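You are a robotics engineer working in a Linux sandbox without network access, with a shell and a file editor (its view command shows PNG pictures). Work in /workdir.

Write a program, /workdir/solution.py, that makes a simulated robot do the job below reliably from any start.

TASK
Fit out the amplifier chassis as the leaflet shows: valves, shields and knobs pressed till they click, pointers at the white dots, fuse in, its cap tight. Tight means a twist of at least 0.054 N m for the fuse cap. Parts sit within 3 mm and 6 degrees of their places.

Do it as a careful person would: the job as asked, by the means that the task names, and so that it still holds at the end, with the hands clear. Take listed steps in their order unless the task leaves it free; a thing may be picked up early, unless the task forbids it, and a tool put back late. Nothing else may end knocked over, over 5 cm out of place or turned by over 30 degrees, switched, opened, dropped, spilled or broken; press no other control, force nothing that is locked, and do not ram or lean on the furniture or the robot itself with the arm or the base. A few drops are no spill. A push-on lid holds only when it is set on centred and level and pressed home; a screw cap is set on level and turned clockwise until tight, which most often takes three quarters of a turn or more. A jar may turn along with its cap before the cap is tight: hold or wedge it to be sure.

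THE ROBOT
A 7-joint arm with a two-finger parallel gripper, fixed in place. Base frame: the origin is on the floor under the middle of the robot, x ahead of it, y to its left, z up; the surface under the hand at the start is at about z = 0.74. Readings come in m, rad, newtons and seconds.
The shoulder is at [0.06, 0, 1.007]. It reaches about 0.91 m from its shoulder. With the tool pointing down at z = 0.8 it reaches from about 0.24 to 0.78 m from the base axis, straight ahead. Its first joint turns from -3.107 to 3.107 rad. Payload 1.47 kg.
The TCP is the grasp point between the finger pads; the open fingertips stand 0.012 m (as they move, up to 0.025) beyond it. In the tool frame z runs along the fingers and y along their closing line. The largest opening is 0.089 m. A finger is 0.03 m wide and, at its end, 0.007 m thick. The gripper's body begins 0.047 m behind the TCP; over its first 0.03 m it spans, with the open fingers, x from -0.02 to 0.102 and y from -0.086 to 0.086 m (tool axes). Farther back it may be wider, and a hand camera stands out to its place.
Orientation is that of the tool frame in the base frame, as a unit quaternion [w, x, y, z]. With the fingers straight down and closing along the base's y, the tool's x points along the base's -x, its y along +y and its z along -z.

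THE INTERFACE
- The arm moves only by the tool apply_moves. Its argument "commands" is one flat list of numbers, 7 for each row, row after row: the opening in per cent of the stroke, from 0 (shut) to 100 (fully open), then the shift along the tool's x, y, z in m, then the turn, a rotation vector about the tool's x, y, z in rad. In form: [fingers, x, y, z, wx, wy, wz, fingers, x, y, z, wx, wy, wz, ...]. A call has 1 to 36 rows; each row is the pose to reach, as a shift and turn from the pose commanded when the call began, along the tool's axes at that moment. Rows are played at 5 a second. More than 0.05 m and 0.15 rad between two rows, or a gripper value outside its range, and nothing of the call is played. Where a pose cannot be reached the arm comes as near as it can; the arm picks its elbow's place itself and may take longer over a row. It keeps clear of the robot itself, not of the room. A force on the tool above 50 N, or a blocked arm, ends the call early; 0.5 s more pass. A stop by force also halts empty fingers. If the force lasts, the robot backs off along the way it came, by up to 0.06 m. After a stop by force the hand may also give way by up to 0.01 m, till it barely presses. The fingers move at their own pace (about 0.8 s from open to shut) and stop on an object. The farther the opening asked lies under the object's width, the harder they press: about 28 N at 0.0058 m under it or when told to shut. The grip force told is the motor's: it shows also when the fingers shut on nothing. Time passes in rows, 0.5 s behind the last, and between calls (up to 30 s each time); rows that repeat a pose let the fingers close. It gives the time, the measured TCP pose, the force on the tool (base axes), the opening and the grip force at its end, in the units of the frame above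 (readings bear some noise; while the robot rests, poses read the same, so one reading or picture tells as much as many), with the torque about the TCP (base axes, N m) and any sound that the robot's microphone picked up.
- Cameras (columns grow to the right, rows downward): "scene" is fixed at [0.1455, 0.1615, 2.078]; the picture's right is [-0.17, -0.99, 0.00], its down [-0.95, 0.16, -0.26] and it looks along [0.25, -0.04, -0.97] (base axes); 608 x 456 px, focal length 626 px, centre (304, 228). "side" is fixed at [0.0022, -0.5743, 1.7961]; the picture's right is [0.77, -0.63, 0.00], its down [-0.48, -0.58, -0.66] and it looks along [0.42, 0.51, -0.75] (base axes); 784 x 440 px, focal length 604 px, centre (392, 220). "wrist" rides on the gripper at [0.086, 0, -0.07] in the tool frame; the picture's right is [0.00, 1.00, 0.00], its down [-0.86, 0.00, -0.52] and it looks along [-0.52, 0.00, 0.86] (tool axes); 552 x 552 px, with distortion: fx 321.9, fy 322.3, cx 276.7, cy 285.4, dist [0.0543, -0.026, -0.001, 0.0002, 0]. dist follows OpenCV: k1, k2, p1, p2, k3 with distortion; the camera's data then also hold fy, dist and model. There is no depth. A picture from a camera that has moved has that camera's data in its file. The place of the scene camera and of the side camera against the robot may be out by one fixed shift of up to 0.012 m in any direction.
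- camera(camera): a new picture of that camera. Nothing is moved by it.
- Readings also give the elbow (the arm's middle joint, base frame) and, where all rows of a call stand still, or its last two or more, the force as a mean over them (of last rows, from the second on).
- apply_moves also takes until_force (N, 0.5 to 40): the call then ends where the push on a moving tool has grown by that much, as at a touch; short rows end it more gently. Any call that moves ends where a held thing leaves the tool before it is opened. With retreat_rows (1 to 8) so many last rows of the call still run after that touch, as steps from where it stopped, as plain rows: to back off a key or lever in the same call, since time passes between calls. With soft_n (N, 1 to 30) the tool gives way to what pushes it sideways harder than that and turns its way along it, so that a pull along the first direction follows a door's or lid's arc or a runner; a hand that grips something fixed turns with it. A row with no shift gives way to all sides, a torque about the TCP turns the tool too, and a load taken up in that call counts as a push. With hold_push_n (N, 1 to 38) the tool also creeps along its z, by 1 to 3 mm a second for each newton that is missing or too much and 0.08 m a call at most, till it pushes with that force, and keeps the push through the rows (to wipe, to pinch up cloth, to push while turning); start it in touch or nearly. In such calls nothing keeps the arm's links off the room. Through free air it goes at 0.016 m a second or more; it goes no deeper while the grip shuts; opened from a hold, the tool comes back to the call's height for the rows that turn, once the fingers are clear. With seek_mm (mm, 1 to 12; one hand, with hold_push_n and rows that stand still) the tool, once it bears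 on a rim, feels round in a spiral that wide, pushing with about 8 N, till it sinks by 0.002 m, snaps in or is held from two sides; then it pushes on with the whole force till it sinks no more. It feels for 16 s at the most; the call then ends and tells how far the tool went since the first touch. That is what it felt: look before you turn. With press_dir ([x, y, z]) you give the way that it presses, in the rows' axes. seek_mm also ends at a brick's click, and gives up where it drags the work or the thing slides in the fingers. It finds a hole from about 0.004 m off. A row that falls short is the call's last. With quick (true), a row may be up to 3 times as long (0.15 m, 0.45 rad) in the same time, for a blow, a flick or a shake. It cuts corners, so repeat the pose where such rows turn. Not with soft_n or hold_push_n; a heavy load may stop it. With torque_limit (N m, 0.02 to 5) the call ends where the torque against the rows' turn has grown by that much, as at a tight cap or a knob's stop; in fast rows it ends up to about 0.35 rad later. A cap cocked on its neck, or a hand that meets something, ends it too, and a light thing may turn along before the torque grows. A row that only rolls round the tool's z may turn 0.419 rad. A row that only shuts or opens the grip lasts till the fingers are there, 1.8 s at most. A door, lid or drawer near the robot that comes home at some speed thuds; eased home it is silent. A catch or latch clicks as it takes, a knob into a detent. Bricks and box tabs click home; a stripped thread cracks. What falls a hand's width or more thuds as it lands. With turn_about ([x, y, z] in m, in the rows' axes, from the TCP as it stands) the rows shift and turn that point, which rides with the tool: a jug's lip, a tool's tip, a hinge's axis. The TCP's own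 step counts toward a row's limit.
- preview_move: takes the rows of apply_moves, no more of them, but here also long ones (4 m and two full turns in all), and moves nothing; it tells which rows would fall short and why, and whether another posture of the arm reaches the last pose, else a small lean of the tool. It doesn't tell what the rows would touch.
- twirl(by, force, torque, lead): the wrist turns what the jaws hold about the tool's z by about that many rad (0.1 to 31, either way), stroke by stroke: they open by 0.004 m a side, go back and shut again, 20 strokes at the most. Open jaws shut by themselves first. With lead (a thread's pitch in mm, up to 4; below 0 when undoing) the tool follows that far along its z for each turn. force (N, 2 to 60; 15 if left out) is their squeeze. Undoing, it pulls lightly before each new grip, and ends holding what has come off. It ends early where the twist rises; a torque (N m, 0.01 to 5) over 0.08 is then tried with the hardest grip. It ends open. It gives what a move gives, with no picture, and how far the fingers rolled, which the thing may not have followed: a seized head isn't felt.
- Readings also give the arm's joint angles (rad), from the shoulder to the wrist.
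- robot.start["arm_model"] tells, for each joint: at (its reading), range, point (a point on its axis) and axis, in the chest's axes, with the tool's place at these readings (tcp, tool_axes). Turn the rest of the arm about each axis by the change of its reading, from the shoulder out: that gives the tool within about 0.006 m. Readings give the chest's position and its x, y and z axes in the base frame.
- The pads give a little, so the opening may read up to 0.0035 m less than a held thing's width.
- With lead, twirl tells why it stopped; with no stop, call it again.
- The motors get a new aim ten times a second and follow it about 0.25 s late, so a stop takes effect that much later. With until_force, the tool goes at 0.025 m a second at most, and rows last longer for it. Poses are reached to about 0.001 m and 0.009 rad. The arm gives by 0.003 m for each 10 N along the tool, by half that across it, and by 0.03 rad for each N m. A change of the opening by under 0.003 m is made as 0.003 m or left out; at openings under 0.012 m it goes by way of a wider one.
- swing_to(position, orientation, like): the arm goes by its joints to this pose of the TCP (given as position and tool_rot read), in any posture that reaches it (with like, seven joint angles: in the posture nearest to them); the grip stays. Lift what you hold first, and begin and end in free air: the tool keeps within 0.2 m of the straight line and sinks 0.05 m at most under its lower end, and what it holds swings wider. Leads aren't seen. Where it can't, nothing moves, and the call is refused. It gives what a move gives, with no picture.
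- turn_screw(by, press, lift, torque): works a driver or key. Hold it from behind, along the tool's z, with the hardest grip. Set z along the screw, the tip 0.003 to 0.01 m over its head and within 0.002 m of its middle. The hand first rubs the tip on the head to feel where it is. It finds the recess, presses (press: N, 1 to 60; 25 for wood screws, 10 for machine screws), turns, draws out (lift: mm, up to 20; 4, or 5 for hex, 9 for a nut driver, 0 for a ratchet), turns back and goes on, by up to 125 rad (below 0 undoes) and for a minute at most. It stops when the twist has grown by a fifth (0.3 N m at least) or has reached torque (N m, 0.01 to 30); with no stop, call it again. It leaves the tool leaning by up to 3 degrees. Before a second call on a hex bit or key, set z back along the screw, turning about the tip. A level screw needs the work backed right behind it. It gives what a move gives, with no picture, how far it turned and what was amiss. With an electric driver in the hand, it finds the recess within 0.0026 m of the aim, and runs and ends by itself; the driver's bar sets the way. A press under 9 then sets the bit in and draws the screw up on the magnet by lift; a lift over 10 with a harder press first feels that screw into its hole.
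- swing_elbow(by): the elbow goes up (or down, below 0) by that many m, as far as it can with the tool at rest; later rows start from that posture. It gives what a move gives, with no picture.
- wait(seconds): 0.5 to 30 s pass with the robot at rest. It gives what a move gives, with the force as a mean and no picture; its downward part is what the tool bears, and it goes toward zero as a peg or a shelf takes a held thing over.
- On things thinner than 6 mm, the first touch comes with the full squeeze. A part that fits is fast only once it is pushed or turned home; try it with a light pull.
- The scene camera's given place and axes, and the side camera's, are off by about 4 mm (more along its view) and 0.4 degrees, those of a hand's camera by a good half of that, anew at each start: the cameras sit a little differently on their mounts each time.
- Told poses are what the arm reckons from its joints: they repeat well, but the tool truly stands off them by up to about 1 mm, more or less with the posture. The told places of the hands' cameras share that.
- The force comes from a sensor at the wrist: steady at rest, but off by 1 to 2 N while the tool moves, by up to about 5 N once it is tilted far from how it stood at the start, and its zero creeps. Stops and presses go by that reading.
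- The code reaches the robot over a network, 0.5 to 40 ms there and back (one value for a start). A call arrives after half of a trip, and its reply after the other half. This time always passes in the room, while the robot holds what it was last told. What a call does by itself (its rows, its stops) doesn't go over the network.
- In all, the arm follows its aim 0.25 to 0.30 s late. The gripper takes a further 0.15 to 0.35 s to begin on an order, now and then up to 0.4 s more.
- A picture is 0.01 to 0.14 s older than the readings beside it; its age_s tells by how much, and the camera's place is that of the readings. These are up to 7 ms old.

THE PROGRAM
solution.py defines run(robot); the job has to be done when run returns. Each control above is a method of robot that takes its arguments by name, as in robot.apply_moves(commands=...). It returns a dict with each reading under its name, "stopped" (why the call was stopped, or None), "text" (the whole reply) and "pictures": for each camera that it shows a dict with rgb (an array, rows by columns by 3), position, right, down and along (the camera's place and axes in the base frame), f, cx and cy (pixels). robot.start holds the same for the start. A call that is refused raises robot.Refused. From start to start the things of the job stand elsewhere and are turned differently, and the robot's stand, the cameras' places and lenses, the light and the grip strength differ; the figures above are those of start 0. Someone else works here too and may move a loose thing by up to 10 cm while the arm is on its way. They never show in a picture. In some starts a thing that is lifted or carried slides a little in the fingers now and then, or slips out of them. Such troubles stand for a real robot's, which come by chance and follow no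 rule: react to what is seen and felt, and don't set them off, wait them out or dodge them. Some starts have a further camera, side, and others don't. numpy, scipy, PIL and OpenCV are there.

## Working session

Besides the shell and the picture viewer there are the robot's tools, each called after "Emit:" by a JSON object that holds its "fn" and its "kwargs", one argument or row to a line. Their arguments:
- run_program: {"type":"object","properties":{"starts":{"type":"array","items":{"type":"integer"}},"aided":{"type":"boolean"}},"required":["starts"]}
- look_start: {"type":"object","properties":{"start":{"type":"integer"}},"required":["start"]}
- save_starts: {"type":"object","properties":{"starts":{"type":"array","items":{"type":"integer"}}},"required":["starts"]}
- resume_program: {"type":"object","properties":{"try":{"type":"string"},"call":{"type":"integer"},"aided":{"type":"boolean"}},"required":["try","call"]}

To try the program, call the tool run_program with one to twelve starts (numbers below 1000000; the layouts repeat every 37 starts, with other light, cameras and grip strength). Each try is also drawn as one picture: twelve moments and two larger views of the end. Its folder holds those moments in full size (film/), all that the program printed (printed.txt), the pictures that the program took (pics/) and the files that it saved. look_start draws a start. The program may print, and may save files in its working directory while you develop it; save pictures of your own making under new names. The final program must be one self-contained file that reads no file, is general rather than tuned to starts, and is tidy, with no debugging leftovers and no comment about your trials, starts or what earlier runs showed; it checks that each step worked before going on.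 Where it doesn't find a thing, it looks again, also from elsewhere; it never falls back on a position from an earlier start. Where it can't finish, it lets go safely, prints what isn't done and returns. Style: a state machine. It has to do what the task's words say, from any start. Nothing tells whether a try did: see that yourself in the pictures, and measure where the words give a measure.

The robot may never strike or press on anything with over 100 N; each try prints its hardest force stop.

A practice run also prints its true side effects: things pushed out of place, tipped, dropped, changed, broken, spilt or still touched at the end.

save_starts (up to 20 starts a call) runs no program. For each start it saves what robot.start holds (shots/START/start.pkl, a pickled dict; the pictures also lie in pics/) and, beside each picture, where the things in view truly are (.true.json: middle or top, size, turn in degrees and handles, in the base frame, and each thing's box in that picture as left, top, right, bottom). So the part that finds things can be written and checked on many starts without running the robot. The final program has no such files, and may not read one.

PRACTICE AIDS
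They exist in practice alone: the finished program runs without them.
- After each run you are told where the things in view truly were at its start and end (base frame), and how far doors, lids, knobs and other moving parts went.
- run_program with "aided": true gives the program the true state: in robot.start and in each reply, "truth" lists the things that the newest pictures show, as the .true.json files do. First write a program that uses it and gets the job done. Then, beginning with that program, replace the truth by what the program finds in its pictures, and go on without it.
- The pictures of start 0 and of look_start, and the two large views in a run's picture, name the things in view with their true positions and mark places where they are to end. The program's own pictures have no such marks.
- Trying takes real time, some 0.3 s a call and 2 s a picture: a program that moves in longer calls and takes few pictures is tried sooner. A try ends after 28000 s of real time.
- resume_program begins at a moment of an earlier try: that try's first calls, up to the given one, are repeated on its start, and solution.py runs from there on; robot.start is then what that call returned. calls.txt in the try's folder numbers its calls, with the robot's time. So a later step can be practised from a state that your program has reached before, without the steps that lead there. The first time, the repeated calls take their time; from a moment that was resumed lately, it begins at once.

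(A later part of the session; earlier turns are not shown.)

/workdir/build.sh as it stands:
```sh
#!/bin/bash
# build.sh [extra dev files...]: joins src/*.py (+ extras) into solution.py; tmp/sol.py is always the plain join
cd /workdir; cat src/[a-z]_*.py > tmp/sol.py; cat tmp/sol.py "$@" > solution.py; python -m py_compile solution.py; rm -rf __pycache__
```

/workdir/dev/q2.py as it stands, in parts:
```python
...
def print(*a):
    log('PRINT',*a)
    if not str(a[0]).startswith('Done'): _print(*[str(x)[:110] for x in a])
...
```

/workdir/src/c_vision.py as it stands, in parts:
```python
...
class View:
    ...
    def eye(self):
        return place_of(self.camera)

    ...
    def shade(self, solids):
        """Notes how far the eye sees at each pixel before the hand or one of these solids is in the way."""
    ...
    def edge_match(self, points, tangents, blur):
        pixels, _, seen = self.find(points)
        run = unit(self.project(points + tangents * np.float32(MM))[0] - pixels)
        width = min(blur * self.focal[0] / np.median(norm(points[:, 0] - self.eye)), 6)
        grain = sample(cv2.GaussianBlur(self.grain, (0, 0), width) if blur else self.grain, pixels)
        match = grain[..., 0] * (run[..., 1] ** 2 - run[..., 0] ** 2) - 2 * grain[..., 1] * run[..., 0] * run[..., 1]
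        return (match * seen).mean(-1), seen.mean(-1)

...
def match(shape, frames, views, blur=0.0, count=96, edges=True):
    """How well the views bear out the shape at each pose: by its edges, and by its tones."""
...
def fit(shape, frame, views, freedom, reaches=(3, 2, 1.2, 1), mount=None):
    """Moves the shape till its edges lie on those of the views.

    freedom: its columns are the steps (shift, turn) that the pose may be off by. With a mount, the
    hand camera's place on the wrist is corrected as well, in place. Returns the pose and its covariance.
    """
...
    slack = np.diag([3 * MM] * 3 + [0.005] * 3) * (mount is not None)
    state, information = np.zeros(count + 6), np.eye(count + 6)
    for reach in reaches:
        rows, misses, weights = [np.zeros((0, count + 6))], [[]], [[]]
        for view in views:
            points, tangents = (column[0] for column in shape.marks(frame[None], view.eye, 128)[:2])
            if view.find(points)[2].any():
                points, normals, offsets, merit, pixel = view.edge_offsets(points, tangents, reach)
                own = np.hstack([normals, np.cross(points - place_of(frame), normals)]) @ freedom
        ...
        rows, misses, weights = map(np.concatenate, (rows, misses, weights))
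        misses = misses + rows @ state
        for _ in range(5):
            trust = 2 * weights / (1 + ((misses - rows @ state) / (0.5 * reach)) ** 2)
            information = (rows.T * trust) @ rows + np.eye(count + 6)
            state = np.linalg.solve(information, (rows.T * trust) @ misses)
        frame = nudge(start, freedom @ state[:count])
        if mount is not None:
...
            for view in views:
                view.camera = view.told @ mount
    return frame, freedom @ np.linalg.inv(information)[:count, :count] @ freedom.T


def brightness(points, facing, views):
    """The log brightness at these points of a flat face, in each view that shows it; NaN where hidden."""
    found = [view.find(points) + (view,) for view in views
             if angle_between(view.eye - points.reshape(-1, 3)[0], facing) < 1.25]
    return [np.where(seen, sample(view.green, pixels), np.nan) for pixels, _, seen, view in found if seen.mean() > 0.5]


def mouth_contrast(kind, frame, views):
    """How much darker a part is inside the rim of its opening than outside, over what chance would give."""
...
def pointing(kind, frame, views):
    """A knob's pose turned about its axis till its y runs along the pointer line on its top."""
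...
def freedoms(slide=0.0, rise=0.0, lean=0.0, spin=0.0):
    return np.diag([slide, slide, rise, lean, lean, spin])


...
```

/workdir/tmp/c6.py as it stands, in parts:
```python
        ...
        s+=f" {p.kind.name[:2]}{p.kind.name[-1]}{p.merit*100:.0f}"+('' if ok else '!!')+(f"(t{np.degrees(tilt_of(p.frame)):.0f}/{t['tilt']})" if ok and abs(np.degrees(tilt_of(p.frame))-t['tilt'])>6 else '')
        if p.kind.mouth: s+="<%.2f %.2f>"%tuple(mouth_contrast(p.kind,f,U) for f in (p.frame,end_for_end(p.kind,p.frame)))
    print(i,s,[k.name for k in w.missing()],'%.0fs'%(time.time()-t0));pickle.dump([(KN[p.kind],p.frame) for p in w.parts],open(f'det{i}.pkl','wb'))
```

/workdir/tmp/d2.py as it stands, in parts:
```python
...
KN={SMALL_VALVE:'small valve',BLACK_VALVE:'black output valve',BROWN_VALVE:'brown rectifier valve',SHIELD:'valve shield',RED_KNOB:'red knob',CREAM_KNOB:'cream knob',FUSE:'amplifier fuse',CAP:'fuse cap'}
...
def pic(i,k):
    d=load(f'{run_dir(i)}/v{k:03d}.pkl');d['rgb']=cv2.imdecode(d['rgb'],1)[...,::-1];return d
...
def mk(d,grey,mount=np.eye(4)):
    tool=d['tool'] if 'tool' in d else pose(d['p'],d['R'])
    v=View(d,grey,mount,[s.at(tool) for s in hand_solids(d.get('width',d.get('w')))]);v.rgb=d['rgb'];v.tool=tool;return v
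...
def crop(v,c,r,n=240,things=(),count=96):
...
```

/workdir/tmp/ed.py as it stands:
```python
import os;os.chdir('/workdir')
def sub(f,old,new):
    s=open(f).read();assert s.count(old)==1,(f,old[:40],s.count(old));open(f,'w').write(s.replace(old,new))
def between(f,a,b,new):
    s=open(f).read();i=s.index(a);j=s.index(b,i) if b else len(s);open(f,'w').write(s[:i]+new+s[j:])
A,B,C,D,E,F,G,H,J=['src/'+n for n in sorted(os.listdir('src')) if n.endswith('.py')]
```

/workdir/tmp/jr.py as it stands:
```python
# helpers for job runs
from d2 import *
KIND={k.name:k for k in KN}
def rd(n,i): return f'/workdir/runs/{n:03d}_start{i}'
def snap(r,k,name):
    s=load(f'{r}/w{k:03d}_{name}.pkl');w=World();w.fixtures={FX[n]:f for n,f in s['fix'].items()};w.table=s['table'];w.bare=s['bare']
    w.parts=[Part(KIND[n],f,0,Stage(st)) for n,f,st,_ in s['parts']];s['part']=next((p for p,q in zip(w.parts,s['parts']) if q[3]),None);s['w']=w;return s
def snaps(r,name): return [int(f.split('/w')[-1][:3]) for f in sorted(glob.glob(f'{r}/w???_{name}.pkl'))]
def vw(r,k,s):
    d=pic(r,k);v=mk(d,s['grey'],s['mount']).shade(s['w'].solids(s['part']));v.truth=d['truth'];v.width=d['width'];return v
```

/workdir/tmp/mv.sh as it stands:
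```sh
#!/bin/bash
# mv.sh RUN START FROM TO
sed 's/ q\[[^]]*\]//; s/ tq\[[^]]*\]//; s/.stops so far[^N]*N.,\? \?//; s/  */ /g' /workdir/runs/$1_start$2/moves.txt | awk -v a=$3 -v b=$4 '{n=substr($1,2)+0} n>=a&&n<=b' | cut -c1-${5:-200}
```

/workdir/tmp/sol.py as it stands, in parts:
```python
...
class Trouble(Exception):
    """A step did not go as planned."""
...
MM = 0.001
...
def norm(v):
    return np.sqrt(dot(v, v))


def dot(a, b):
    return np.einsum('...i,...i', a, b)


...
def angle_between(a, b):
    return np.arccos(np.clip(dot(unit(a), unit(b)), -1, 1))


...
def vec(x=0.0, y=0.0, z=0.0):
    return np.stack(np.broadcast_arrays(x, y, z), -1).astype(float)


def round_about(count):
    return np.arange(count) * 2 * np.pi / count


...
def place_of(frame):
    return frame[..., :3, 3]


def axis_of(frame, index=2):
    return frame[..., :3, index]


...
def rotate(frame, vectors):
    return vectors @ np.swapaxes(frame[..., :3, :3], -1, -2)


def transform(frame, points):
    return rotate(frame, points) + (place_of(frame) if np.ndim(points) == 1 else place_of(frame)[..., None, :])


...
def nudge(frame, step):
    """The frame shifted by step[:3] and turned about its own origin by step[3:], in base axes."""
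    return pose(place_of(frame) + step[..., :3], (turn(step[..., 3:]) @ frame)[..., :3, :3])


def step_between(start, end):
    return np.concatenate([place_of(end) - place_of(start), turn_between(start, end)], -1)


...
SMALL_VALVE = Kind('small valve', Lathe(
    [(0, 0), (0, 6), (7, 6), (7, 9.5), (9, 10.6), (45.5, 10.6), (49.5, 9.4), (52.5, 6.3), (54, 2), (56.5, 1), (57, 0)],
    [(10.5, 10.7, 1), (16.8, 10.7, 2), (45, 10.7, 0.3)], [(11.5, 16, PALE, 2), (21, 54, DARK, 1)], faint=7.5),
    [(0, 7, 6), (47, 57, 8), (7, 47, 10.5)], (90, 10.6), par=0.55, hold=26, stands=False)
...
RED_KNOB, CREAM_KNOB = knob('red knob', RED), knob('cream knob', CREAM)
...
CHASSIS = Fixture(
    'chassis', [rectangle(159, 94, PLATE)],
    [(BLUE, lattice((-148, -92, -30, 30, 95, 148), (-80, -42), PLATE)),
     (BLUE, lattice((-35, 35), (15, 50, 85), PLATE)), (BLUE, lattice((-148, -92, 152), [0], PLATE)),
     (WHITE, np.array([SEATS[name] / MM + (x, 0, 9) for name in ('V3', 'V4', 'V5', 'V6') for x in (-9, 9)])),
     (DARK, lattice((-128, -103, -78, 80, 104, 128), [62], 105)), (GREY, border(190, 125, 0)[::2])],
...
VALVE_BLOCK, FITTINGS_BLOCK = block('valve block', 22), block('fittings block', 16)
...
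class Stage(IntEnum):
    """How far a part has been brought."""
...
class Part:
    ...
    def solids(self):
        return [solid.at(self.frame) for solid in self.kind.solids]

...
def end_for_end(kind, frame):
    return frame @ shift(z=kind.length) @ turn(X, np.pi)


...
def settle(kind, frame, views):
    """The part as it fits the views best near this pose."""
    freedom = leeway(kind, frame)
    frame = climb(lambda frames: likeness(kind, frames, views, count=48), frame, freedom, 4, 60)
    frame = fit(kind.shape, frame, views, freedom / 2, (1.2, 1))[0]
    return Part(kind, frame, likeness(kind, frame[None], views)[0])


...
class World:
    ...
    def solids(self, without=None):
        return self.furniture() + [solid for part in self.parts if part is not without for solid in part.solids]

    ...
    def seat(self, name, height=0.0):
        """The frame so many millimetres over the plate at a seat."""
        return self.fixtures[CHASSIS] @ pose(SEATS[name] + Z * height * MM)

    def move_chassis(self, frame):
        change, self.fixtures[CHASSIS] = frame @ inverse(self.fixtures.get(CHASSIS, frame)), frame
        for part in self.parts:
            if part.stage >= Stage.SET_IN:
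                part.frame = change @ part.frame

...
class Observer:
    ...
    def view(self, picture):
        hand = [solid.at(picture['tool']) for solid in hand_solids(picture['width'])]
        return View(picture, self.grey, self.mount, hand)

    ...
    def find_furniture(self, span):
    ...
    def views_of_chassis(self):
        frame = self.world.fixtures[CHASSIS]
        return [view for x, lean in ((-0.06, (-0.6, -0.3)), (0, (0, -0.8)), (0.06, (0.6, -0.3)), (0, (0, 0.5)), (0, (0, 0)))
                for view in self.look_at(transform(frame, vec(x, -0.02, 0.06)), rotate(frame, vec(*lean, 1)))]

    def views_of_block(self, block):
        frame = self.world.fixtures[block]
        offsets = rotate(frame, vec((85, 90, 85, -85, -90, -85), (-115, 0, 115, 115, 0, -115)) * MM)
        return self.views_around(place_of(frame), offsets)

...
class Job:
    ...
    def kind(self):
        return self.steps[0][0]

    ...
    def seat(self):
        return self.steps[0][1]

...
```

```bash
cd /workdir/tmp; cat > e1.py <<'E'
from ed import *
sub(C,"""    start, count = frame, freedom.shape[1]
""","""    start, mounted, count = frame, np.copy(mount), freedom.shape[1]
""")
sub(C,"mount[:] = nudge(np.eye(4), slack @ state[count:])","mount[:] = mounted @ nudge(np.eye(4), slack @ state[count:])")
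E
python e1.py; cd ..; ./build.sh >/dev/null; cd tmp; cat > k3.py <<'E'
from jr import *
rng=np.random.default_rng(int(sys.argv[1]))
for n,i in [(15,16),(15,1),(15,14),(15,19),(15,27),(15,31),(15,35),(14,9),(14,20),(14,25)][int(sys.argv[1])::2]:
    r=rd(n,i);s=snap(r,snaps(r,'survey')[0],'survey');w=s['w'];w.parts=[]
    views=[]
    for k in range(3,27):
        d=pic(r,k)
        if d['cam']=='wrist': views.append(mk(d,s['grey'],s['mount']).shade(w.solids()))
    m=s['mount'].copy();F0=w.fixtures[CHASSIS]
    for _ in range(2): F0=fit(CHASSIS,F0,views,freedoms(0.01,0.001,0,0.1),(8,6,4,3,2,1.2,1,1),m)[0]
    print(i,'mount',step_between(np.eye(4),m)*1000,'change',step_between(s['mount'],m)*1000,'z %.2f m%.2f'%(F0[2,3]*1000,match(CHASSIS,F0[None],views)[0][0]))
    true=[v.camera for v in views];out=[]
    for t in range(8):
        e=nudge(np.eye(4),rng.normal(size=6)*[.003,.003,.005,.006,.006,.006])
        for v,c in zip(views,true): v.told=v.camera=c@e
        F=nudge(F0,rng.normal(size=6)*[.005,.005,0,0,0,.02]);F[2,3]=.74;m=np.eye(4)
        for k in range(1,7):
            F=fit(CHASSIS,F,views,freedoms(0.01,0.001,0,0.1),(12,12,8,8,6,4,3,2,1.2,1),m)[0]
            q=match(CHASSIS,F[None],views)[0][0]
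            if q>.58: break
        out.append('%d:%.2f:%.1f'%(k,q,norm(place_of(F)-place_of(F0))*1000))
    print('  ',*out,flush=True)
E
(python k3.py 0 > o0.txt & python k3.py 1 > o1.txt; wait); cat o0.txt o1.txt
```

```text
16 mount [-0.98  0.82 -4.44 -6.11  4.55  2.97] change [-1.21  3.9  -1.41  4.24  8.7   4.5 ] z 739.74 m0.74
   1:0.74:0.0 1:0.74:0.0 1:0.74:0.0 1:0.74:0.0 1:0.74:0.0 1:0.74:0.1 1:0.74:0.0 1:0.74:0.0
14 mount [-0.41 -2.22 -6.06 -1.15  3.77  1.6 ] change [-0.32  0.06 -0.04  0.61  1.43  0.03] z 738.41 m0.71
   1:0.71:0.0 1:0.71:0.0 1:0.71:0.0 5:0.71:0.1 1:0.71:0.0 1:0.71:0.0 1:0.71:0.0 1:0.71:0.0
27 mount [ 0.33  0.44  2.23 -3.81  2.94 -0.58] change [-0.04 -0.01  0.01  0.    0.14 -0.02] z 739.53 m0.73
   1:0.73:0.0 1:0.73:0.0 1:0.73:0.0 1:0.73:0.0 3:0.73:0.1 2:0.73:0.1 2:0.73:0.1 1:0.73:0.0
35 mount [ 1.56  2.05  4.35 -0.61  1.79  1.84] change [-0.02 -0.02  0.02 -0.04  0.07  0.01] z 739.34 m0.72
   1:0.72:0.0 1:0.72:0.0 1:0.72:0.0 1:0.72:0.0 1:0.72:0.0 1:0.72:0.0 1:0.72:0.0 1:0.72:0.0
20 mount [-0.76 -0.7   0.25 -5.83 -1.58  2.32] change [-0.08 -0.04 -0.05 -0.29  0.27  0.22] z 740.09 m0.67
   1:0.67:0.0 2:0.67:0.1 1:0.67:0.0 1:0.68:0.1 1:0.67:0.0 1:0.67:0.0 1:0.67:0.0 1:0.67:0.0
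1 mount [-0.84  1.57  1.23 -3.85  0.22 -2.23] change [ 0.01  0.01  0.01  0.03 -0.03 -0.07] z 739.84 m0.74
   1:0.74:0.0 1:0.74:0.0 2:0.74:0.0 1:0.74:0.0 1:0.74:0.0 1:0.74:0.0 1:0.74:0.0 1:0.74:0.0
19 mount [ 1.97  0.25  0.97  6.1  -1.55  0.48] change [-0.   -0.01 -0.   -0.04  0.01  0.05] z 739.56 m0.72
   1:0.72:0.0 1:0.72:0.0 2:0.72:0.0 1:0.72:0.0 1:0.72:0.0 1:0.72:0.0 1:0.72:0.0 1:0.72:0.0
31 mount [-3.2   0.97 -1.32 -1.72  1.66  4.58] change [-0.01 -0.01  0.02 -0.03 -0.03  0.04] z 740.34 m0.73
   1:0.73:0.0 1:0.73:0.0 1:0.73:0.0 1:0.73:0.0 1:0.73:0.0 1:0.73:0.0 1:0.73:0.0 1:0.73:0.0
9 mount [ 1.51 -0.02 -0.41  0.94 -0.27  7.33] change [-0.    0.    0.    0.02  0.03  0.02] z 739.85 m0.73
   1:0.73:0.0 1:0.73:0.0 1:0.73:0.0 1:0.73:0.0 1:0.73:0.0 1:0.73:0.0 1:0.73:0.0 1:0.73:0.0
25 mount [ 1.03 -0.86 -7.45 -5.22  1.35 -1.34] change [-0.33 -0.17 -0.19 -0.36  1.37  0.77] z 739.34 m0.74
   1:0.74:0.0 1:0.74:0.0 1:0.74:0.0 1:0.74:0.0 2:0.74:0.0 1:0.74:0.0 1:0.74:0.0 1:0.74:0.0
```

```bash
cd /workdir/tmp; cat > e1.py <<'E'
from ed import *
between(H,"    def survey(self, span):","        world.table = world.fixtures[CHASSIS][2, 3]",'''    def locate_chassis(self, views):
        """Fits the chassis to the views till it stays put. While it is bare, this also calibrates the hand camera."""
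        world = self.world
        for _ in range(8):
            before = world.fixtures[CHASSIS]
            frame = fit(CHASSIS, before, views, freedoms(0.01, 0.001, 0, 0.1), (12, 12, 8, 8, 6, 4, 3, 2, 1.2, 1),
                        None if world.parts else self.mount)[0]
            world.move_chassis(frame)
            if norm(place_of(frame) - place_of(before)) < 0.3 * MM and match(CHASSIS, frame[None], views)[0][0] > 0.48:
                return
        raise Trouble('the chassis was not seen clearly')

    def survey(self, span):
        """Finds the furniture and all loose parts anew."""
        world, views = self.world, self.find_furniture(span)
        world.parts, world.refuted = [part for part in world.parts if part.stage >= Stage.SET_IN], []
        close = {VALVE_BLOCK: self.views_of_block(VALVE_BLOCK), CHASSIS: self.views_of_chassis(),
                 FITTINGS_BLOCK: self.views_of_block(FITTINGS_BLOCK)}
        views = [view.shade(world.solids()) for view in sum(close.values(), views)]
        self.locate_chassis(views)
''')
E
python e1.py; cd ..; grep -v -e '  furn' -e is_fast -e mouth runs/015_start14/log.txt | cut -c1-150 | awk '/V2/{f=1} f' | head -120
```

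```text
[170 c94 p30] choose ======== small valve V2 (0s)
[177 c99 p32]   settle n2 1.15 moved [-0.07 -0.08  0.  ]
[177 c99 p32] inspect true-est [0.2 0.6 1.9] tilt 90/90 yaw -133.0/-133.8 -> LAID_OUT lean 0 slant 90 w 57 cost 14.9 (3s)
[193 c104 p33]   settle n1 0.91 moved [0.25 0.33 0.  ]
[193 c104 p33] last_look true-est [0.1 0.4 1.9] tilt 90/90 yaw -133.0/-133.3 (0s)
[200 c108 p33] pick  (0s)
[213 c112 p34] carry w 57.8 g22 true-est [ 0.9 -0.6 -1.3] tilt 90/90 yaw -52.0/0.3 plan  [ 0.3 -0.6 -1.7] tilt 9 (0s)
[219 c116 p34] set_down true-est [ 0.2  0.4 17.9] tilt 90/90 yaw -52.0/-89.2 (0s)
[226 c121 p36]   settle n2 1.06 moved [4.92 0.03 0.  ]
[226 c121 p36] inspect true-est [1.3 0.4 1.9] tilt 90/90 yaw 1.0/-89.3 -> SET_IN lean 60 slant 30 w 21 cost 4.6 (1s)
[237 c125 p37]   settle n1 0.97 moved [0.09 0.86 0.  ]
[237 c125 p37] last_look true-est [1.4 0.4 1.9] tilt 90/90 yaw 1.0/-89.1 (0s)
[244 c129 p37] pick  (0s)
[255 c133 p38] carry w 21.3 g19 true-est [ 1.5 -0.  -1. ] tilt 0/0 yaw 114.0/-45.4 plan  [ 1.8 -0.  -1.1] tilt 0 (0s)
[255 c133 p38] check_chassis [429.14 454.35 739.  ] -135.41 m0.52 (0s)
[259 c135 p38]   height_of 8.8
[261 c137 p38]   sinks True
[265 c139 p38] insert  (0s)
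[274 c145 p38] PRINT press: the small valve is not in its seat
[274 c145 p38] recover  (0s)
[283 c151 p40]   settle n2 0.19 moved [1.2  1.64 0.  ]
[283 c151 p40] PRINT The small valve is not where it was; looking for it.
[283 c151 p40] inspect true-est [-49.5 -13.3 -24.5] tilt 90/0 yaw -118.0/-45.5 (1s)
[298 c159 p44] search  (3s)
[298 c159 p44] choose ======== small valve V2 (0s)
[305 c163 p46]   settle n2 1.28 moved [-0.15 -0.28  0.  ]
[305 c163 p46] inspect true-est [-0.2  1.2  1.9] tilt 90/90 yaw -118.0/152.1 -> SET_IN lean 60 slant 30 w 21 cost 5.1 (2s)
[315 c167 p47]   settle n1 1.07 moved [0.84 0.06 0.  ]
[315 c167 p47] last_look true-est [-0.4  1.2  1.9] tilt 90/90 yaw -118.0/152.1 (0s)
[322 c171 p47] pick  (0s)
[333 c176 p48] carry w 21.7 g17 true-est [ 0.5 -0.  -1.4] tilt 0/0 yaw 99.0/-45.7 plan  [ 0.4 -0.  -1.9] tilt 0 (0s)
[333 c176 p48] check_chassis [429.22 454.48 738.84] -135.43 m0.54 (0s)
[336 c178 p48]   height_of 8.9
[339 c180 p48]   sinks True
[343 c182 p48] insert  (0s)
[351 c188 p48] touch_top h 6.8 (0s)
[358 c197 p48] PRINT Done: the small valve at V2.
[358 c197 p48] press  (0s)
[358 c197 p48] choose ======== small valve V3 (0s)
[367 c202 p50]   settle n2 1.25 moved [0.09 0.08 0.  ]
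[367 c202 p50] inspect true-est [-0.3  0.8  0.9] tilt 90/90 yaw 48.0/138.0 -> LAID_OUT lean 0 slant 90 w 21 cost 11.8 (4s)
[381 c206 p51]   settle n1 1.35 moved [0.21 0.   0.  ]
[381 c206 p51] last_look true-est [-0.4  0.8  0.9] tilt 90/90 yaw 48.0/138.3 (0s)
[388 c210 p51] pick  (0s)
[403 c216 p52] carry w 20.9 g17 true-est [-0.5 -1.  -1.2] tilt 90/90 yaw 0.0/-152.2 plan  [-0.7 -1.  -1.7] tilt 9 (0s)
[409 c220 p52] set_down true-est [ 0.5 -0.2 15.9] tilt 90/90 yaw 0.0/90.6 (0s)
[417 c225 p54]   settle n2 1.17 moved [ 0.17 -0.28  0.  ]
[417 c225 p54] inspect true-est [0.3 1.1 0.9] tilt 90/90 yaw 0.0/90.8 -> SET_IN lean 30 slant 60 w 21 cost 4.8 (2s)
[427 c229 p55]   settle n1 0.94 moved [-0.46 -0.03  0.  ]
[427 c229 p55] last_look true-est [0.7 1.1 0.9] tilt 90/90 yaw 0.0/90.6 (0s)
[434 c233 p55] pick  (0s)
[447 c238 p56] PRINT The small valve has slid in the fingers.
[447 c238 p56] carry w 20.9 g17 true-est [4.9 0.3 2.8] tilt 0/0 yaw 140.0/124.7 plan  [ 0.1  0.3 -1.9] tilt 0 (0s)
[447 c238 p56] check_chassis [429.76 454.52 738.66] -135.50 m0.35 (0s)
[450 c240 p56]   height_of 6.7
[453 c242 p56]   sinks False
[456 c245 p56]   height_of 6.7
[459 c247 p56]   sinks False
[463 c250 p56]   height_of 6.8
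[465 c252 p56]   sinks True
[469 c254 p56] insert  (0s)
[478 c260 p56] touch_top h 9.1 (0s)
[485 c268 p56] PRINT Done: the small valve at V3.
[485 c268 p56] press  (0s)
[485 c268 p56] choose ======== shield V1 (0s)
[495 c274 p58]   settle n2 1.08 moved [0.18 0.   0.  ]
[495 c274 p58] inspect true-est [0.1 0.9 1.5] tilt 0/0 yaw -42.0/0.0 -> SET_IN lean 15 slant 15 w 28 cost 1.3 (12s)
[514 c278 p59]   settle n1 1.05 moved [-0.25 -1.44  0.  ]
[514 c278 p59] last_look true-est [0.1 0.9 1.5] tilt 0/0 yaw -42.0/0.0 (0s)
[522 c282 p59] pick  (0s)
[535 c288 p60] carry w 27.7 g18 true-est [-1.   0.9 -1.3] tilt 0/0 yaw -132.0/-15.4 plan  [-0.7  0.9 -1.3] tilt 0 (0s)
[535 c288 p60] check_chassis [429.48 454.54 738.28] -135.51 m0.44 (0s)
[542 c291 p60]   height_of 8.1
[545 c293 p60]   sinks False
[549 c296 p60]   height_of 1.5
[553 c298 p60] insert  (1s)
[561 c304 p60] touch_top h 3.3 (0s)
[574 c318 p60] PRINT Done: the shield at V1.
[574 c318 p60] press  (0s)
[574 c318 p60] choose ======== shield V2 (0s)
[583 c324 p62]   settle n2 1.09 moved [ 0.19 -0.14  0.  ]
[583 c324 p62] inspect true-est [-0.5  0.9  1.5] tilt 90/90 yaw 95.0/-174.8 -> LAID_OUT lean 20 slant 90 w 28 cost 14.1 (4s)
[594 c328 p63]   settle n1 1.18 moved [-0.27  0.2   0.  ]
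[594 c328 p63] last_look true-est [-0.3  0.9  1.5] tilt 90/90 yaw 95.0/-175.1 (0s)
[601 c332 p63] pick  (0s)
[615 c337 p64] carry w 27.7 g16 true-est [-0.7 -0.4 -1.7] tilt 90/90 yaw 0.0/-89.9 plan  [-0.9 -0.4 -1.7] tilt 9 (0s)
[622 c341 p64] set_down true-est [ 0.7  0.2 16.5] tilt 90/90 yaw 0.0/90.4 (0s)
[637 c348 p66]   settle n2 0.79 moved [ 1.16 -1.05  0.  ]
[637 c348 p66] inspect true-est [0.5 1.2 1.5] tilt 90/90 yaw 0.0/90.5 -> STOOD_UP lean 60 slant 30 w 28 cost 5.9 (3s)
[653 c354 p67]   settle n1 0.75 moved [2.87 0.93 0.  ]
[653 c354 p67] last_look true-est [0.7 0.7 1.5] tilt 90/90 yaw 0.0/90.7 (0s)
[660 c358 p67] pick  (0s)
[675 c364 p68] carry w 28.1 g17 true-est [ 0.5 -0.3 -0. ] tilt 180/0 yaw 115.0/90.6 plan  [ 0.5 -0.3 -0.1] tilt 1 (0s)
[683 c368 p68] set_down true-est [-0.  -0.8 14.5] tilt 180/0 yaw 115.0/0.0 (0s)
[692 c374 p70]   settle n2 0.42 moved [ 0.13 -1.97  0.  ]
[692 c374 p70] inspect true-est [-0.2  1.1  1.5] tilt 180/180 yaw 115.0/0.0 (1s)
[713 c380 p70] shove  (5s)
[735 c392 p74] search  (2s)
[735 c392 p74] choose ======== shield V2 (0s)
[746 c398 p76]   settle n2 0.99 moved [-0.43 -0.03  0.  ]
[746 c398 p76] inspect true-est [0.6 1.1 1.5] tilt 180/180 yaw 114.0/0.0 -> LAID_OUT lean 45 slant 135 w 28 cost 10.8 (8s)
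[765 c403 p77]   settle n1 1.54 moved [ 0.86 -0.33  0.  ]
[765 c403 p77] last_look true-est [0.1 1.3 1.5] tilt 180/180 yaw 114.0/0.0 (0s)
[774 c407 p77] pick  (0s)
[785 c411 p78] carry w 28.1 g19 true-est [ 0.  -0.2 -0.7] tilt 90/90 yaw -179.0/92.7 plan  [ 0.1 -0.2 -0.9] tilt 9 (0s)
[792 c415 p78] set_down true-est [ 0.  -0.8 17.5] tilt 90/90 yaw -179.0/90.1 (0s)
[802 c422 p80]   settle n2 0.37 moved [1.56 0.27 0.  ]
[802 c422 p80] PRINT The shield is not where it was; looking for it.
[802 c422 p80] inspect true-est [ 5.  -0.8  1.5] tilt 90/90 yaw -180.0/90.1 (1s)
[819 c431 p84] search  (3s)
[819 c431 p84] choose ======== shield V2 (0s)
[829 c436 p86]   settle n2 0.77 moved [-0.1 -0.2  0. ]
[829 c436 p86] inspect true-est [0.3 1.5 1.5] tilt 90/90 yaw -180.0/90.3 -> STOOD_UP lean 45 slant 45 w 28 cost 5.9 (3s)
[843 c441 p87]   settle n1 0.09 moved [ 2.19 -0.28  0.  ]
[843 c441 p87] PRINT pick: the shield is not where it was seen
[843 c441 p87] recover  (0s)
[857 c448 p89]   settle n2 0.05 moved [7.3  3.03 0.  ]
[857 c448 p89] PRINT The shield is not where it was; looking for it.
[857 c448 p89] inspect true-est [54.3  7.5  1.5] tilt 90/90 yaw 92.0/90.3 (1s)
[877 c457 p93] search  (3s)
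```

```bash
cd /workdir; grep -e mouth runs/015_start14/log.txt | cut -c1-40 | head -30 | paste - - - - ; grep -v -e '  furn' -e is_fast -e mouth runs/015_start14/log.txt | cut -c1-150 | awk '/red knob VOL/{f=1} /= fuse FUSE/{f=0} f'; tmp/mv.sh 015 14 134 139 | cut -c1-150;  tmp/mv.sh 015 14 177 182 | cut -c1-150
```

```text
[495 c274 p58]   mouth 1.05	[495 c274 p58]   mouth 0.00	[583 c324 p62]   mouth 0.00	[583 c324 p62]   mouth 0.00
[637 c348 p66]   mouth -0.17	[637 c348 p66]   mouth -0.08	[692 c374 p70]   mouth -0.22	[692 c374 p70]   mouth 0.00
[746 c398 p76]   mouth 0.00	[746 c398 p76]   mouth -0.21	[802 c422 p80]   mouth -0.14	[802 c422 p80]   mouth -0.18
[829 c436 p86]   mouth -0.15	[829 c436 p86]   mouth -0.18	[857 c448 p89]   mouth -0.11	[857 c448 p89]   mouth -0.15
[886 c461 p95]   mouth 0.00	[886 c461 p95]   mouth -0.18	[934 c484 p99]   mouth -0.12	[934 c484 p99]   mouth -0.16
[991 c510 p103]   mouth 1.40	[991 c510 p103]   mouth 0.00	[1430 c775 p133]   mouth 0.00	[1430 c775 p133]   mouth 1.13
[1487 c800 p137]   mouth 0.55	[1487 c800 p137]   mouth -0.09	[1535 c822 p141]   mouth 0.00	[1535 c822 p141]   mouth -0.15
[1230 c661 p117] choose ======== red knob VOLUME (0s)
[1241 c667 p119]   settle n2 1.14 moved [-0.08 -0.05  0.  ]
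[1241 c667 p119] inspect true-est [0.1 0.8 1.5] tilt 0/0 yaw 8.0/8.0 -> SET_IN lean 15 slant 15 w 19 cost 2.6 (3s)
[1250 c670 p120]   settle n1 1.27 moved [ 0.14 -0.11  0.  ]
[1250 c670 p120] last_look true-est [0.1 0.9 1.5] tilt 0/0 yaw 8.0/8.0 (0s)
[1257 c674 p120] pick  (0s)
[1270 c680 p121] carry w 19.4 g17 true-est [ 0.   0.3 -1.4] tilt 0/0 yaw -136.0/-5.5 plan  [ 0.3  0.3 -1.3] tilt 0 (0s)
[1270 c680 p121] check_chassis [429.92 454.51 738.16] -135.46 m0.28 (0s)
[1274 c682 p121]   height_of 11.8
[1276 c684 p121]   sinks True
[1280 c686 p121] insert  (0s)
[1285 c690 p122]   settle n1 1.21 moved [-0.51  0.01  0.  ]
[1285 c690 p122] align true-est [-0.4  1.4  1. ] tilt 0/0 yaw -141.0/-5.5 (0s)
[1291 c693 p122] touch_top h 5.2 (0s)
[1301 c704 p122] PRINT Done: the red knob at VOLUME.
[1301 c704 p122] press  (0s)
[1301 c704 p122] choose ======== cream knob TONE (0s)
[1314 c711 p124]   settle n2 0.98 moved [-0.25  0.04  0.  ]
[1314 c711 p124] inspect true-est [0.4 0.4 1.5] tilt 0/0 yaw -112.0/-113.0 -> SET_IN lean 0 slant 0 w 19 cost 1.3 (2s)
[1329 c716 p125]   settle n1 1.00 moved [ 0.29 -0.47  0.  ]
[1329 c716 p125] last_look true-est [0.2 0.7 1.5] tilt 0/0 yaw -112.0/-113.0 (0s)
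[1336 c720 p125] pick  (0s)
[1345 c724 p126] carry w 20.5 g22 true-est [ 1.1  0.2 -1.5] tilt 0/0 yaw -134.0/-65.6 plan  [ 1.5  0.2 -0.9] tilt 0 (0s)
[1345 c724 p126] check_chassis [429.12 454.13 738.07] -135.64 m0.20 (0s)
[1348 c726 p126]   height_of 3.8
[1351 c728 p126] insert  (0s)
[1351 c729 p127]   settle n1 1.35 moved [-0.71  0.2   0.  ]
[1351 c729 p127] align true-est [-0.5  1.1  1.2] tilt 0/0 yaw -134.0/-65.6 (0s)
[1357 c732 p127] touch_top h 5.1 (0s)
[1365 c741 p127] PRINT Done: the cream knob at TONE.
[1365 c741 p127] press  (0s)
c134 t257.4 p[455.2 515.1 854.6] f[ 0.4 0. -0.3] w21.3 g18.8 []
c135 t259.1 p[455.3 515.3 845.9] f[ 0.7 -0.2 0.8] w21.3 g18.8 ['touch']
c136 t260.3 p[455.5 514.4 844.3] f[1.5 0.3 8.3] w21.3 g18.8 []
c137 t261.5 p[455.4 514.6 845.1] f[ 1.3 -0.7 2. ] w21.3 g18.7 []
c138 t262.9 p[455.4 514.4 844.2] f[ 0.3 -0.3 -0.1] w39.1 g0.1 []
c139 t265.3 p[454.5 515.1 910.5] f[ 0.3 -0.5 -0.4] w39.1 g0.0 []
c177 t335.1 p[455.4 515. 858.1] f[0.1 0.3 0.1] w21.7 g16.4 []
c178 t336.9 p[455.8 515.8 849.6] f[0.3 0.3 1.1] w21.7 g17.0 ['touch']
c179 t338.0 p[455.4 514.7 847. ] f[1.2 1.7 8.4] w21.7 g16.6 []
c180 t339.2 p[455.8 515. 847.1] f[0.6 0.3 1.4] w21.7 g17.4 []
c181 t340.8 p[455.5 514.9 846.8] f[0.1 0.1 0.3] w39.1 g0.1 []
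c182 t343.0 p[455.5 514.8 908.2] f[ 0.2 -0.3 0.1] w39.1 g0.1 []
```

```bash
cd /workdir/tmp; cat > k4.py <<'E'
from jr import *
r=rd(15,14);ims=[]
for k in (66,80,86,99):
    s=snap(r,k,'inspect');p=s['part']
    for j in (k-1,k):
        v=vw(r,j,s);ims.append(crop(v,p.middle,.05,260))
s=snap(r,122,'align');v=vw(r,122,s);seat=s['w'].seat('VOLUME',3);ims.append(crop(v,place_of(seat)+Z*.015,.022,260))
seen=settle(RED_KNOB,seat,[v]);f=pointing(RED_KNOB,seen.frame,[v]);print(np.degrees(np.arctan2(f[1,0],f[0,0])),[t for t in v.truth if t['name']=='red knob'])
ims.append(crop(v,place_of(seat)+Z*.015,.022,260,[(RED_KNOB.shape,seen.frame)]))
for k in (38,56):
    s=snap(r,k,'carry');v=vw(r,k,s);f=v.tool@s['grip'][0];ims.append(crop(v,Part(SMALL_VALVE,f).middle,.05,260,[(SMALL_VALVE.shape,f)]))
import os;os.remove('a.png')
cv2.imwrite('a.png',np.vstack([np.hstack(ims[i:i+4]) for i in (0,4,8)]))
E
python k4.py
```

```text
-137.45633131326323 [{'name': 'red knob', 'centre': [0.471, 0.587, 0.808], 'size': [0.025, 0.025, 0.02], 'yaw': -141.0, 'tilt': 0, 'foot_top_z': [0.798, 0.819]}]
```

View /workdir/tmp/a.png

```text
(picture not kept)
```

```bash
cd /workdir/tmp; cat > k5.py <<'E'
from jr import *
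def ringm(frame,h,r,facing,views):
    a=round_about(36);P=transform(frame,vec(r*np.cos(a),r*np.sin(a),h)*MM).astype(np.float32);T=rotate(frame,vec(-np.sin(a),np.cos(a))).astype(np.float32)
    o=[v.edge_match(P[None],T[None],.3*MM) for v in views if angle_between(v.eye-P[0],facing)<1.25]
    o=[(m[0]/n[0]) for m,n in o if n[0]>.5];return np.mean(o) if o else np.nan
def ann(frame,h,r,facing,views,g):
    a=round_about(36);P=transform(frame,vec(r*np.cos(a),r*np.sin(a),h)*MM);L=brightness(P,facing,views)
    return np.nanmedian(L)-g[1] if L else np.nan
out=[]
for r in sorted(glob.glob('/workdir/runs/01[2-5]_start*')):
    for k in snaps(r,'inspect'):
        try: s=snap(r,k,'inspect')
        except Exception: continue
        p=s['part']
        if not p or not p.kind.mouth or p.stage>=Stage.SET_IN: continue
        views=[vw(r,j,s) for j in (k-1,k)];T=[t for t in views[1].truth if t['name']==KN[p.kind]]
        if not T: continue
        t=min(T,key=lambda t:norm(p.middle-t['centre']))
        if norm(p.middle-t['centre'])>.008: continue
        ax=vec(np.cos(np.radians(t['yaw'])),np.sin(np.radians(t['yaw'])))*np.sin(np.radians(t['tilt']))+Z*np.cos(np.radians(t['tilt']))
        d=dot(ax,axis_of(p.frame));K=p.kind
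        right=p.frame if d>0 else end_for_end(K,p.frame);row=[]
        for f in (right,end_for_end(K,right)):
            q=settle(K,f,views);f=q.frame;h,rr=K.mouth;sg=1 if h else -1
            row+=[q.merit,mouth_contrast(K,f,views),ringm(f,h,rr,axis_of(f)*sg,views),ann(f,0,9.5 if h else 4,-axis_of(f),views,s['grey'])]
        print(r[-11:].replace('start',''),k,K.name[:3],t['tilt'],'%.1f'%d,' | '.join('%.2f %.2f'%(a,b) for a,b in zip(row[:4],row[4:])).replace('0.','.').replace('nan','-'),flush=True)
E
python k5.py 2>&1 | sort -k3,3 -k4,4n
```

```text
/012_2 103 fus 0 1.0 1.03 .61 | .00 -.15 | - -.05 | - -1.03
/014_9 150 fus 0 1.0 1.04 .63 | .00 -.15 | - -.05 | - -.92
014_13 111 fus 0 1.0 .53 .28 | .00 -.15 | - -.07 | - -.71
014_13 261 fus 0 1.0 .58 .31 | .00 -.15 | - -.06 | - -.74
014_13 375 fus 0 1.0 .51 .27 | .00 -.16 | - -.07 | - -.67
014_20 94 fus 0 1.0 .70 .39 | .00 -.15 | - -.07 | - -.79
014_21 149 fus 0 1.0 .73 .40 | .00 -.16 | - -.08 | - -.84
014_24 101 fus 0 1.0 .87 .51 | .00 -.17 | - -.07 | - -.91
014_25 122 fus 0 1.0 1.05 .64 | .00 -.14 | - -.06 | - -.99
014_26 94 fus 0 1.0 1.03 .63 | .00 -.16 | - -.05 | - -1.03
015_14 141 fus 0 1.0 .84 .53 | .00 -.15 | - -.07 | - -.81
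015_19 91 fus 0 1.0 1.03 .66 | .00 -.15 | - -.04 | - -1.17
015_35 90 fus 0 1.0 .80 .47 | .00 -.16 | - -.03 | - -.69
/014_9 146 fus 88 -1.0 .95 1.10 | -.13 .77 | .12 .77 | -1.40 -2.17
014_25 114 fus 88 -0.0 1.00 1.12 | -.15 1.21 | .19 .88 | -1.39 -2.75
014_25 118 fus 88 -0.0 .98 1.11 | -.10 .63 | .16 .73 | -1.40 -2.38
015_19 87 fus 88 -0.0 .98 1.14 | -.15 .77 | .07 .78 | -1.53 -2.05
/012_2 95 fus 89 0.0 1.07 1.01 | .65 -.08 | .66 .23 | -2.36 -1.24
/012_2 99 fus 89 0.0 1.08 .99 | .48 -.08 | .69 .19 | -2.33 -1.37
014_26 90 fus 89 0.0 1.05 1.00 | .46 -.16 | .49 .22 | -2.00 -1.44
015_14 137 fus 89 -0.0 .97 1.08 | -.08 .54 | .23 .74 | -1.43 -2.19
/014_9 142 fus 180 1.0 .96 .93 | .83 .00 | .84 - | -2.15 -
014_26 86 fus 180 1.0 1.07 1.00 | .95 .00 | .87 - | -2.37 -
015_14 133 fus 180 1.0 1.08 1.01 | 1.13 .00 | .88 - | -2.21 -
015_19 83 fus 180 1.0 .94 .97 | 1.04 .00 | .83 - | -2.22 -
/012_0 43 shi 0 1.0 1.04 .29 | 1.11 .00 | .93 - | - .30
/012_0 49 shi 0 1.0 1.09 .30 | 1.12 .00 | .93 - | - .32
/012_0 55 shi 0 1.0 1.07 .27 | 1.16 .00 | .92 - | - .31
/012_0 61 shi 0 1.0 1.07 .30 | 1.11 .00 | .93 - | - .38
/012_0 67 shi 0 1.0 1.05 .26 | 1.12 .00 | .90 - | - .35
/012_0 73 shi 0 1.0 1.08 .27 | 1.06 .00 | .91 - | - .34
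/012_0 79 shi 0 1.0 1.07 .29 | 1.12 .00 | .94 - | - .36
/012_0 85 shi 0 1.0 1.08 .28 | 1.11 .00 | .93 - | - .36
/012_2 47 shi 0 1.0 .91 .80 | 1.31 .00 | .91 - | - .17
/012_2 56 shi 0 1.0 .90 .83 | 1.35 .00 | .91 - | - .25
/014_9 40 shi 0 1.0 .99 .25 | 1.13 .00 | .94 - | - .01
/014_9 52 shi 0 1.0 .99 .87 | 1.42 .00 | .93 - | - .23
012_24 61 shi 0 1.0 1.03 .25 | 1.14 .00 | .92 - | - -.01
012_24 67 shi 0 1.0 1.06 .24 | 1.13 .00 | .92 - | - .03
012_24 73 shi 0 1.0 1.02 .21 | 1.15 .00 | .92 - | - .20
012_24 87 shi 0 1.0 .95 .88 | 1.50 .00 | .94 - | - .06
014_13 54 shi 0 1.0 1.11 .26 | 1.04 .00 | .92 - | - .34
014_13 58 shi 0 1.0 1.05 .32 | 1.18 .00 | .91 - | - .24
014_20 44 shi 0 1.0 .98 .27 | 1.15 .00 | .94 - | - .23
014_20 56 shi 0 1.0 .98 .91 | 1.52 .00 | .95 - | - .17
014_21 44 shi 0 1.0 1.06 .21 | 1.16 .00 | .93 - | - .25
014_21 52 shi 0 1.0 .88 .87 | 1.56 .00 | .95 - | - .13
014_24 51 shi 0 1.0 1.04 .23 | 1.13 .00 | .91 - | - .27
014_24 63 shi 0 1.0 .93 .84 | 1.33 .00 | .92 - | - .13
014_25 49 shi 0 1.0 1.06 .25 | 1.12 .00 | .93 - | - -.21
014_25 53 shi 0 1.0 1.04 .22 | 1.19 .00 | .93 - | - .26
014_26 48 shi 0 1.0 1.09 .27 | 1.05 .00 | .94 - | - -.10
014_26 52 shi 0 1.0 1.03 .25 | 1.18 .00 | .92 - | - -.04
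015_14 103 shi 0 1.0 .96 .91 | 1.40 .00 | .89 - | - .23
015_14 58 shi 0 1.0 1.08 .33 | 1.00 .00 | .89 - | - .36
015_19 44 shi 0 1.0 .96 .34 | 1.19 .00 | .88 - | - .27
015_19 52 shi 0 1.0 1.00 .94 | 1.50 .00 | .93 - | - -.04
015_35 44 shi 0 1.0 1.12 .26 | .94 .00 | .89 - | - .39
015_35 48 shi 0 1.0 1.10 .34 | 1.03 .00 | .89 - | - .39
/012_2 52 shi 73 -0.8 .91 1.05 | .00 .63 | - .89 | -.06 -
/012_2 43 shi 90 -0.0 .74 .87 | -.23 .02 | .08 .27 | -.19 -1.23
/014_9 44 shi 90 -0.0 .82 1.02 | -.28 .00 | -.03 - | - -1.51
/014_9 48 shi 90 0.0 .75 .66 | .03 -.21 | .54 .03 | -.85 -.24
012_24 79 shi 90 -0.0 .98 1.07 | -.24 .27 | .23 .66 | -.68 -1.52
012_24 83 shi 90 -0.0 .62 .90 | -.26 .33 | .04 .63 | -.42 -.93
014_20 52 shi 90 -1.0 .62 .82 | -.14 .35 | -.01 .56 | -.35 -1.06
014_21 48 shi 90 0.8 1.06 .84 | .57 -.21 | .73 -.08 | -.97 -.34
014_24 55 shi 90 -0.0 .94 1.07 | -.19 .30 | .22 .71 | -.56 -1.61
014_24 59 shi 90 0.0 .94 .63 | .45 -.29 | .65 .05 | -1.09 -.38
015_14 62 shi 90 -0.0 .90 1.09 | .00 .00 | - - | - -
015_14 66 shi 90 0.0 .62 .78 | -.09 -.16 | .04 .31 | -.37 -1.00
015_14 80 shi 90 0.0 .40 .40 | -.10 -.05 | .13 .23 | -.90 -.43
015_14 86 shi 90 0.0 .76 .59 | -.16 -.19 | .23 -.09 | -.89 -.42
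015_14 95 shi 90 0.0 .92 .67 | .00 -.17 | - -.07 | -.85 -
015_14 99 shi 90 -0.0 .58 .71 | -.18 -.12 | -.05 .40 | -.38 -.93
015_19 48 shi 90 0.0 .91 .77 | .55 -.34 | .77 .13 | -1.27 -.48
014_20 48 shi 111 1.0 1.11 .83 | .00 -.24 | - .15 | -1.09 -
015_14 70 shi 180 1.0 1.03 .42 | .00 -.23 | - .03 | -1.11 -
015_14 76 shi 180 1.0 1.00 .41 | .00 -.21 | - .04 | -1.09 -
```

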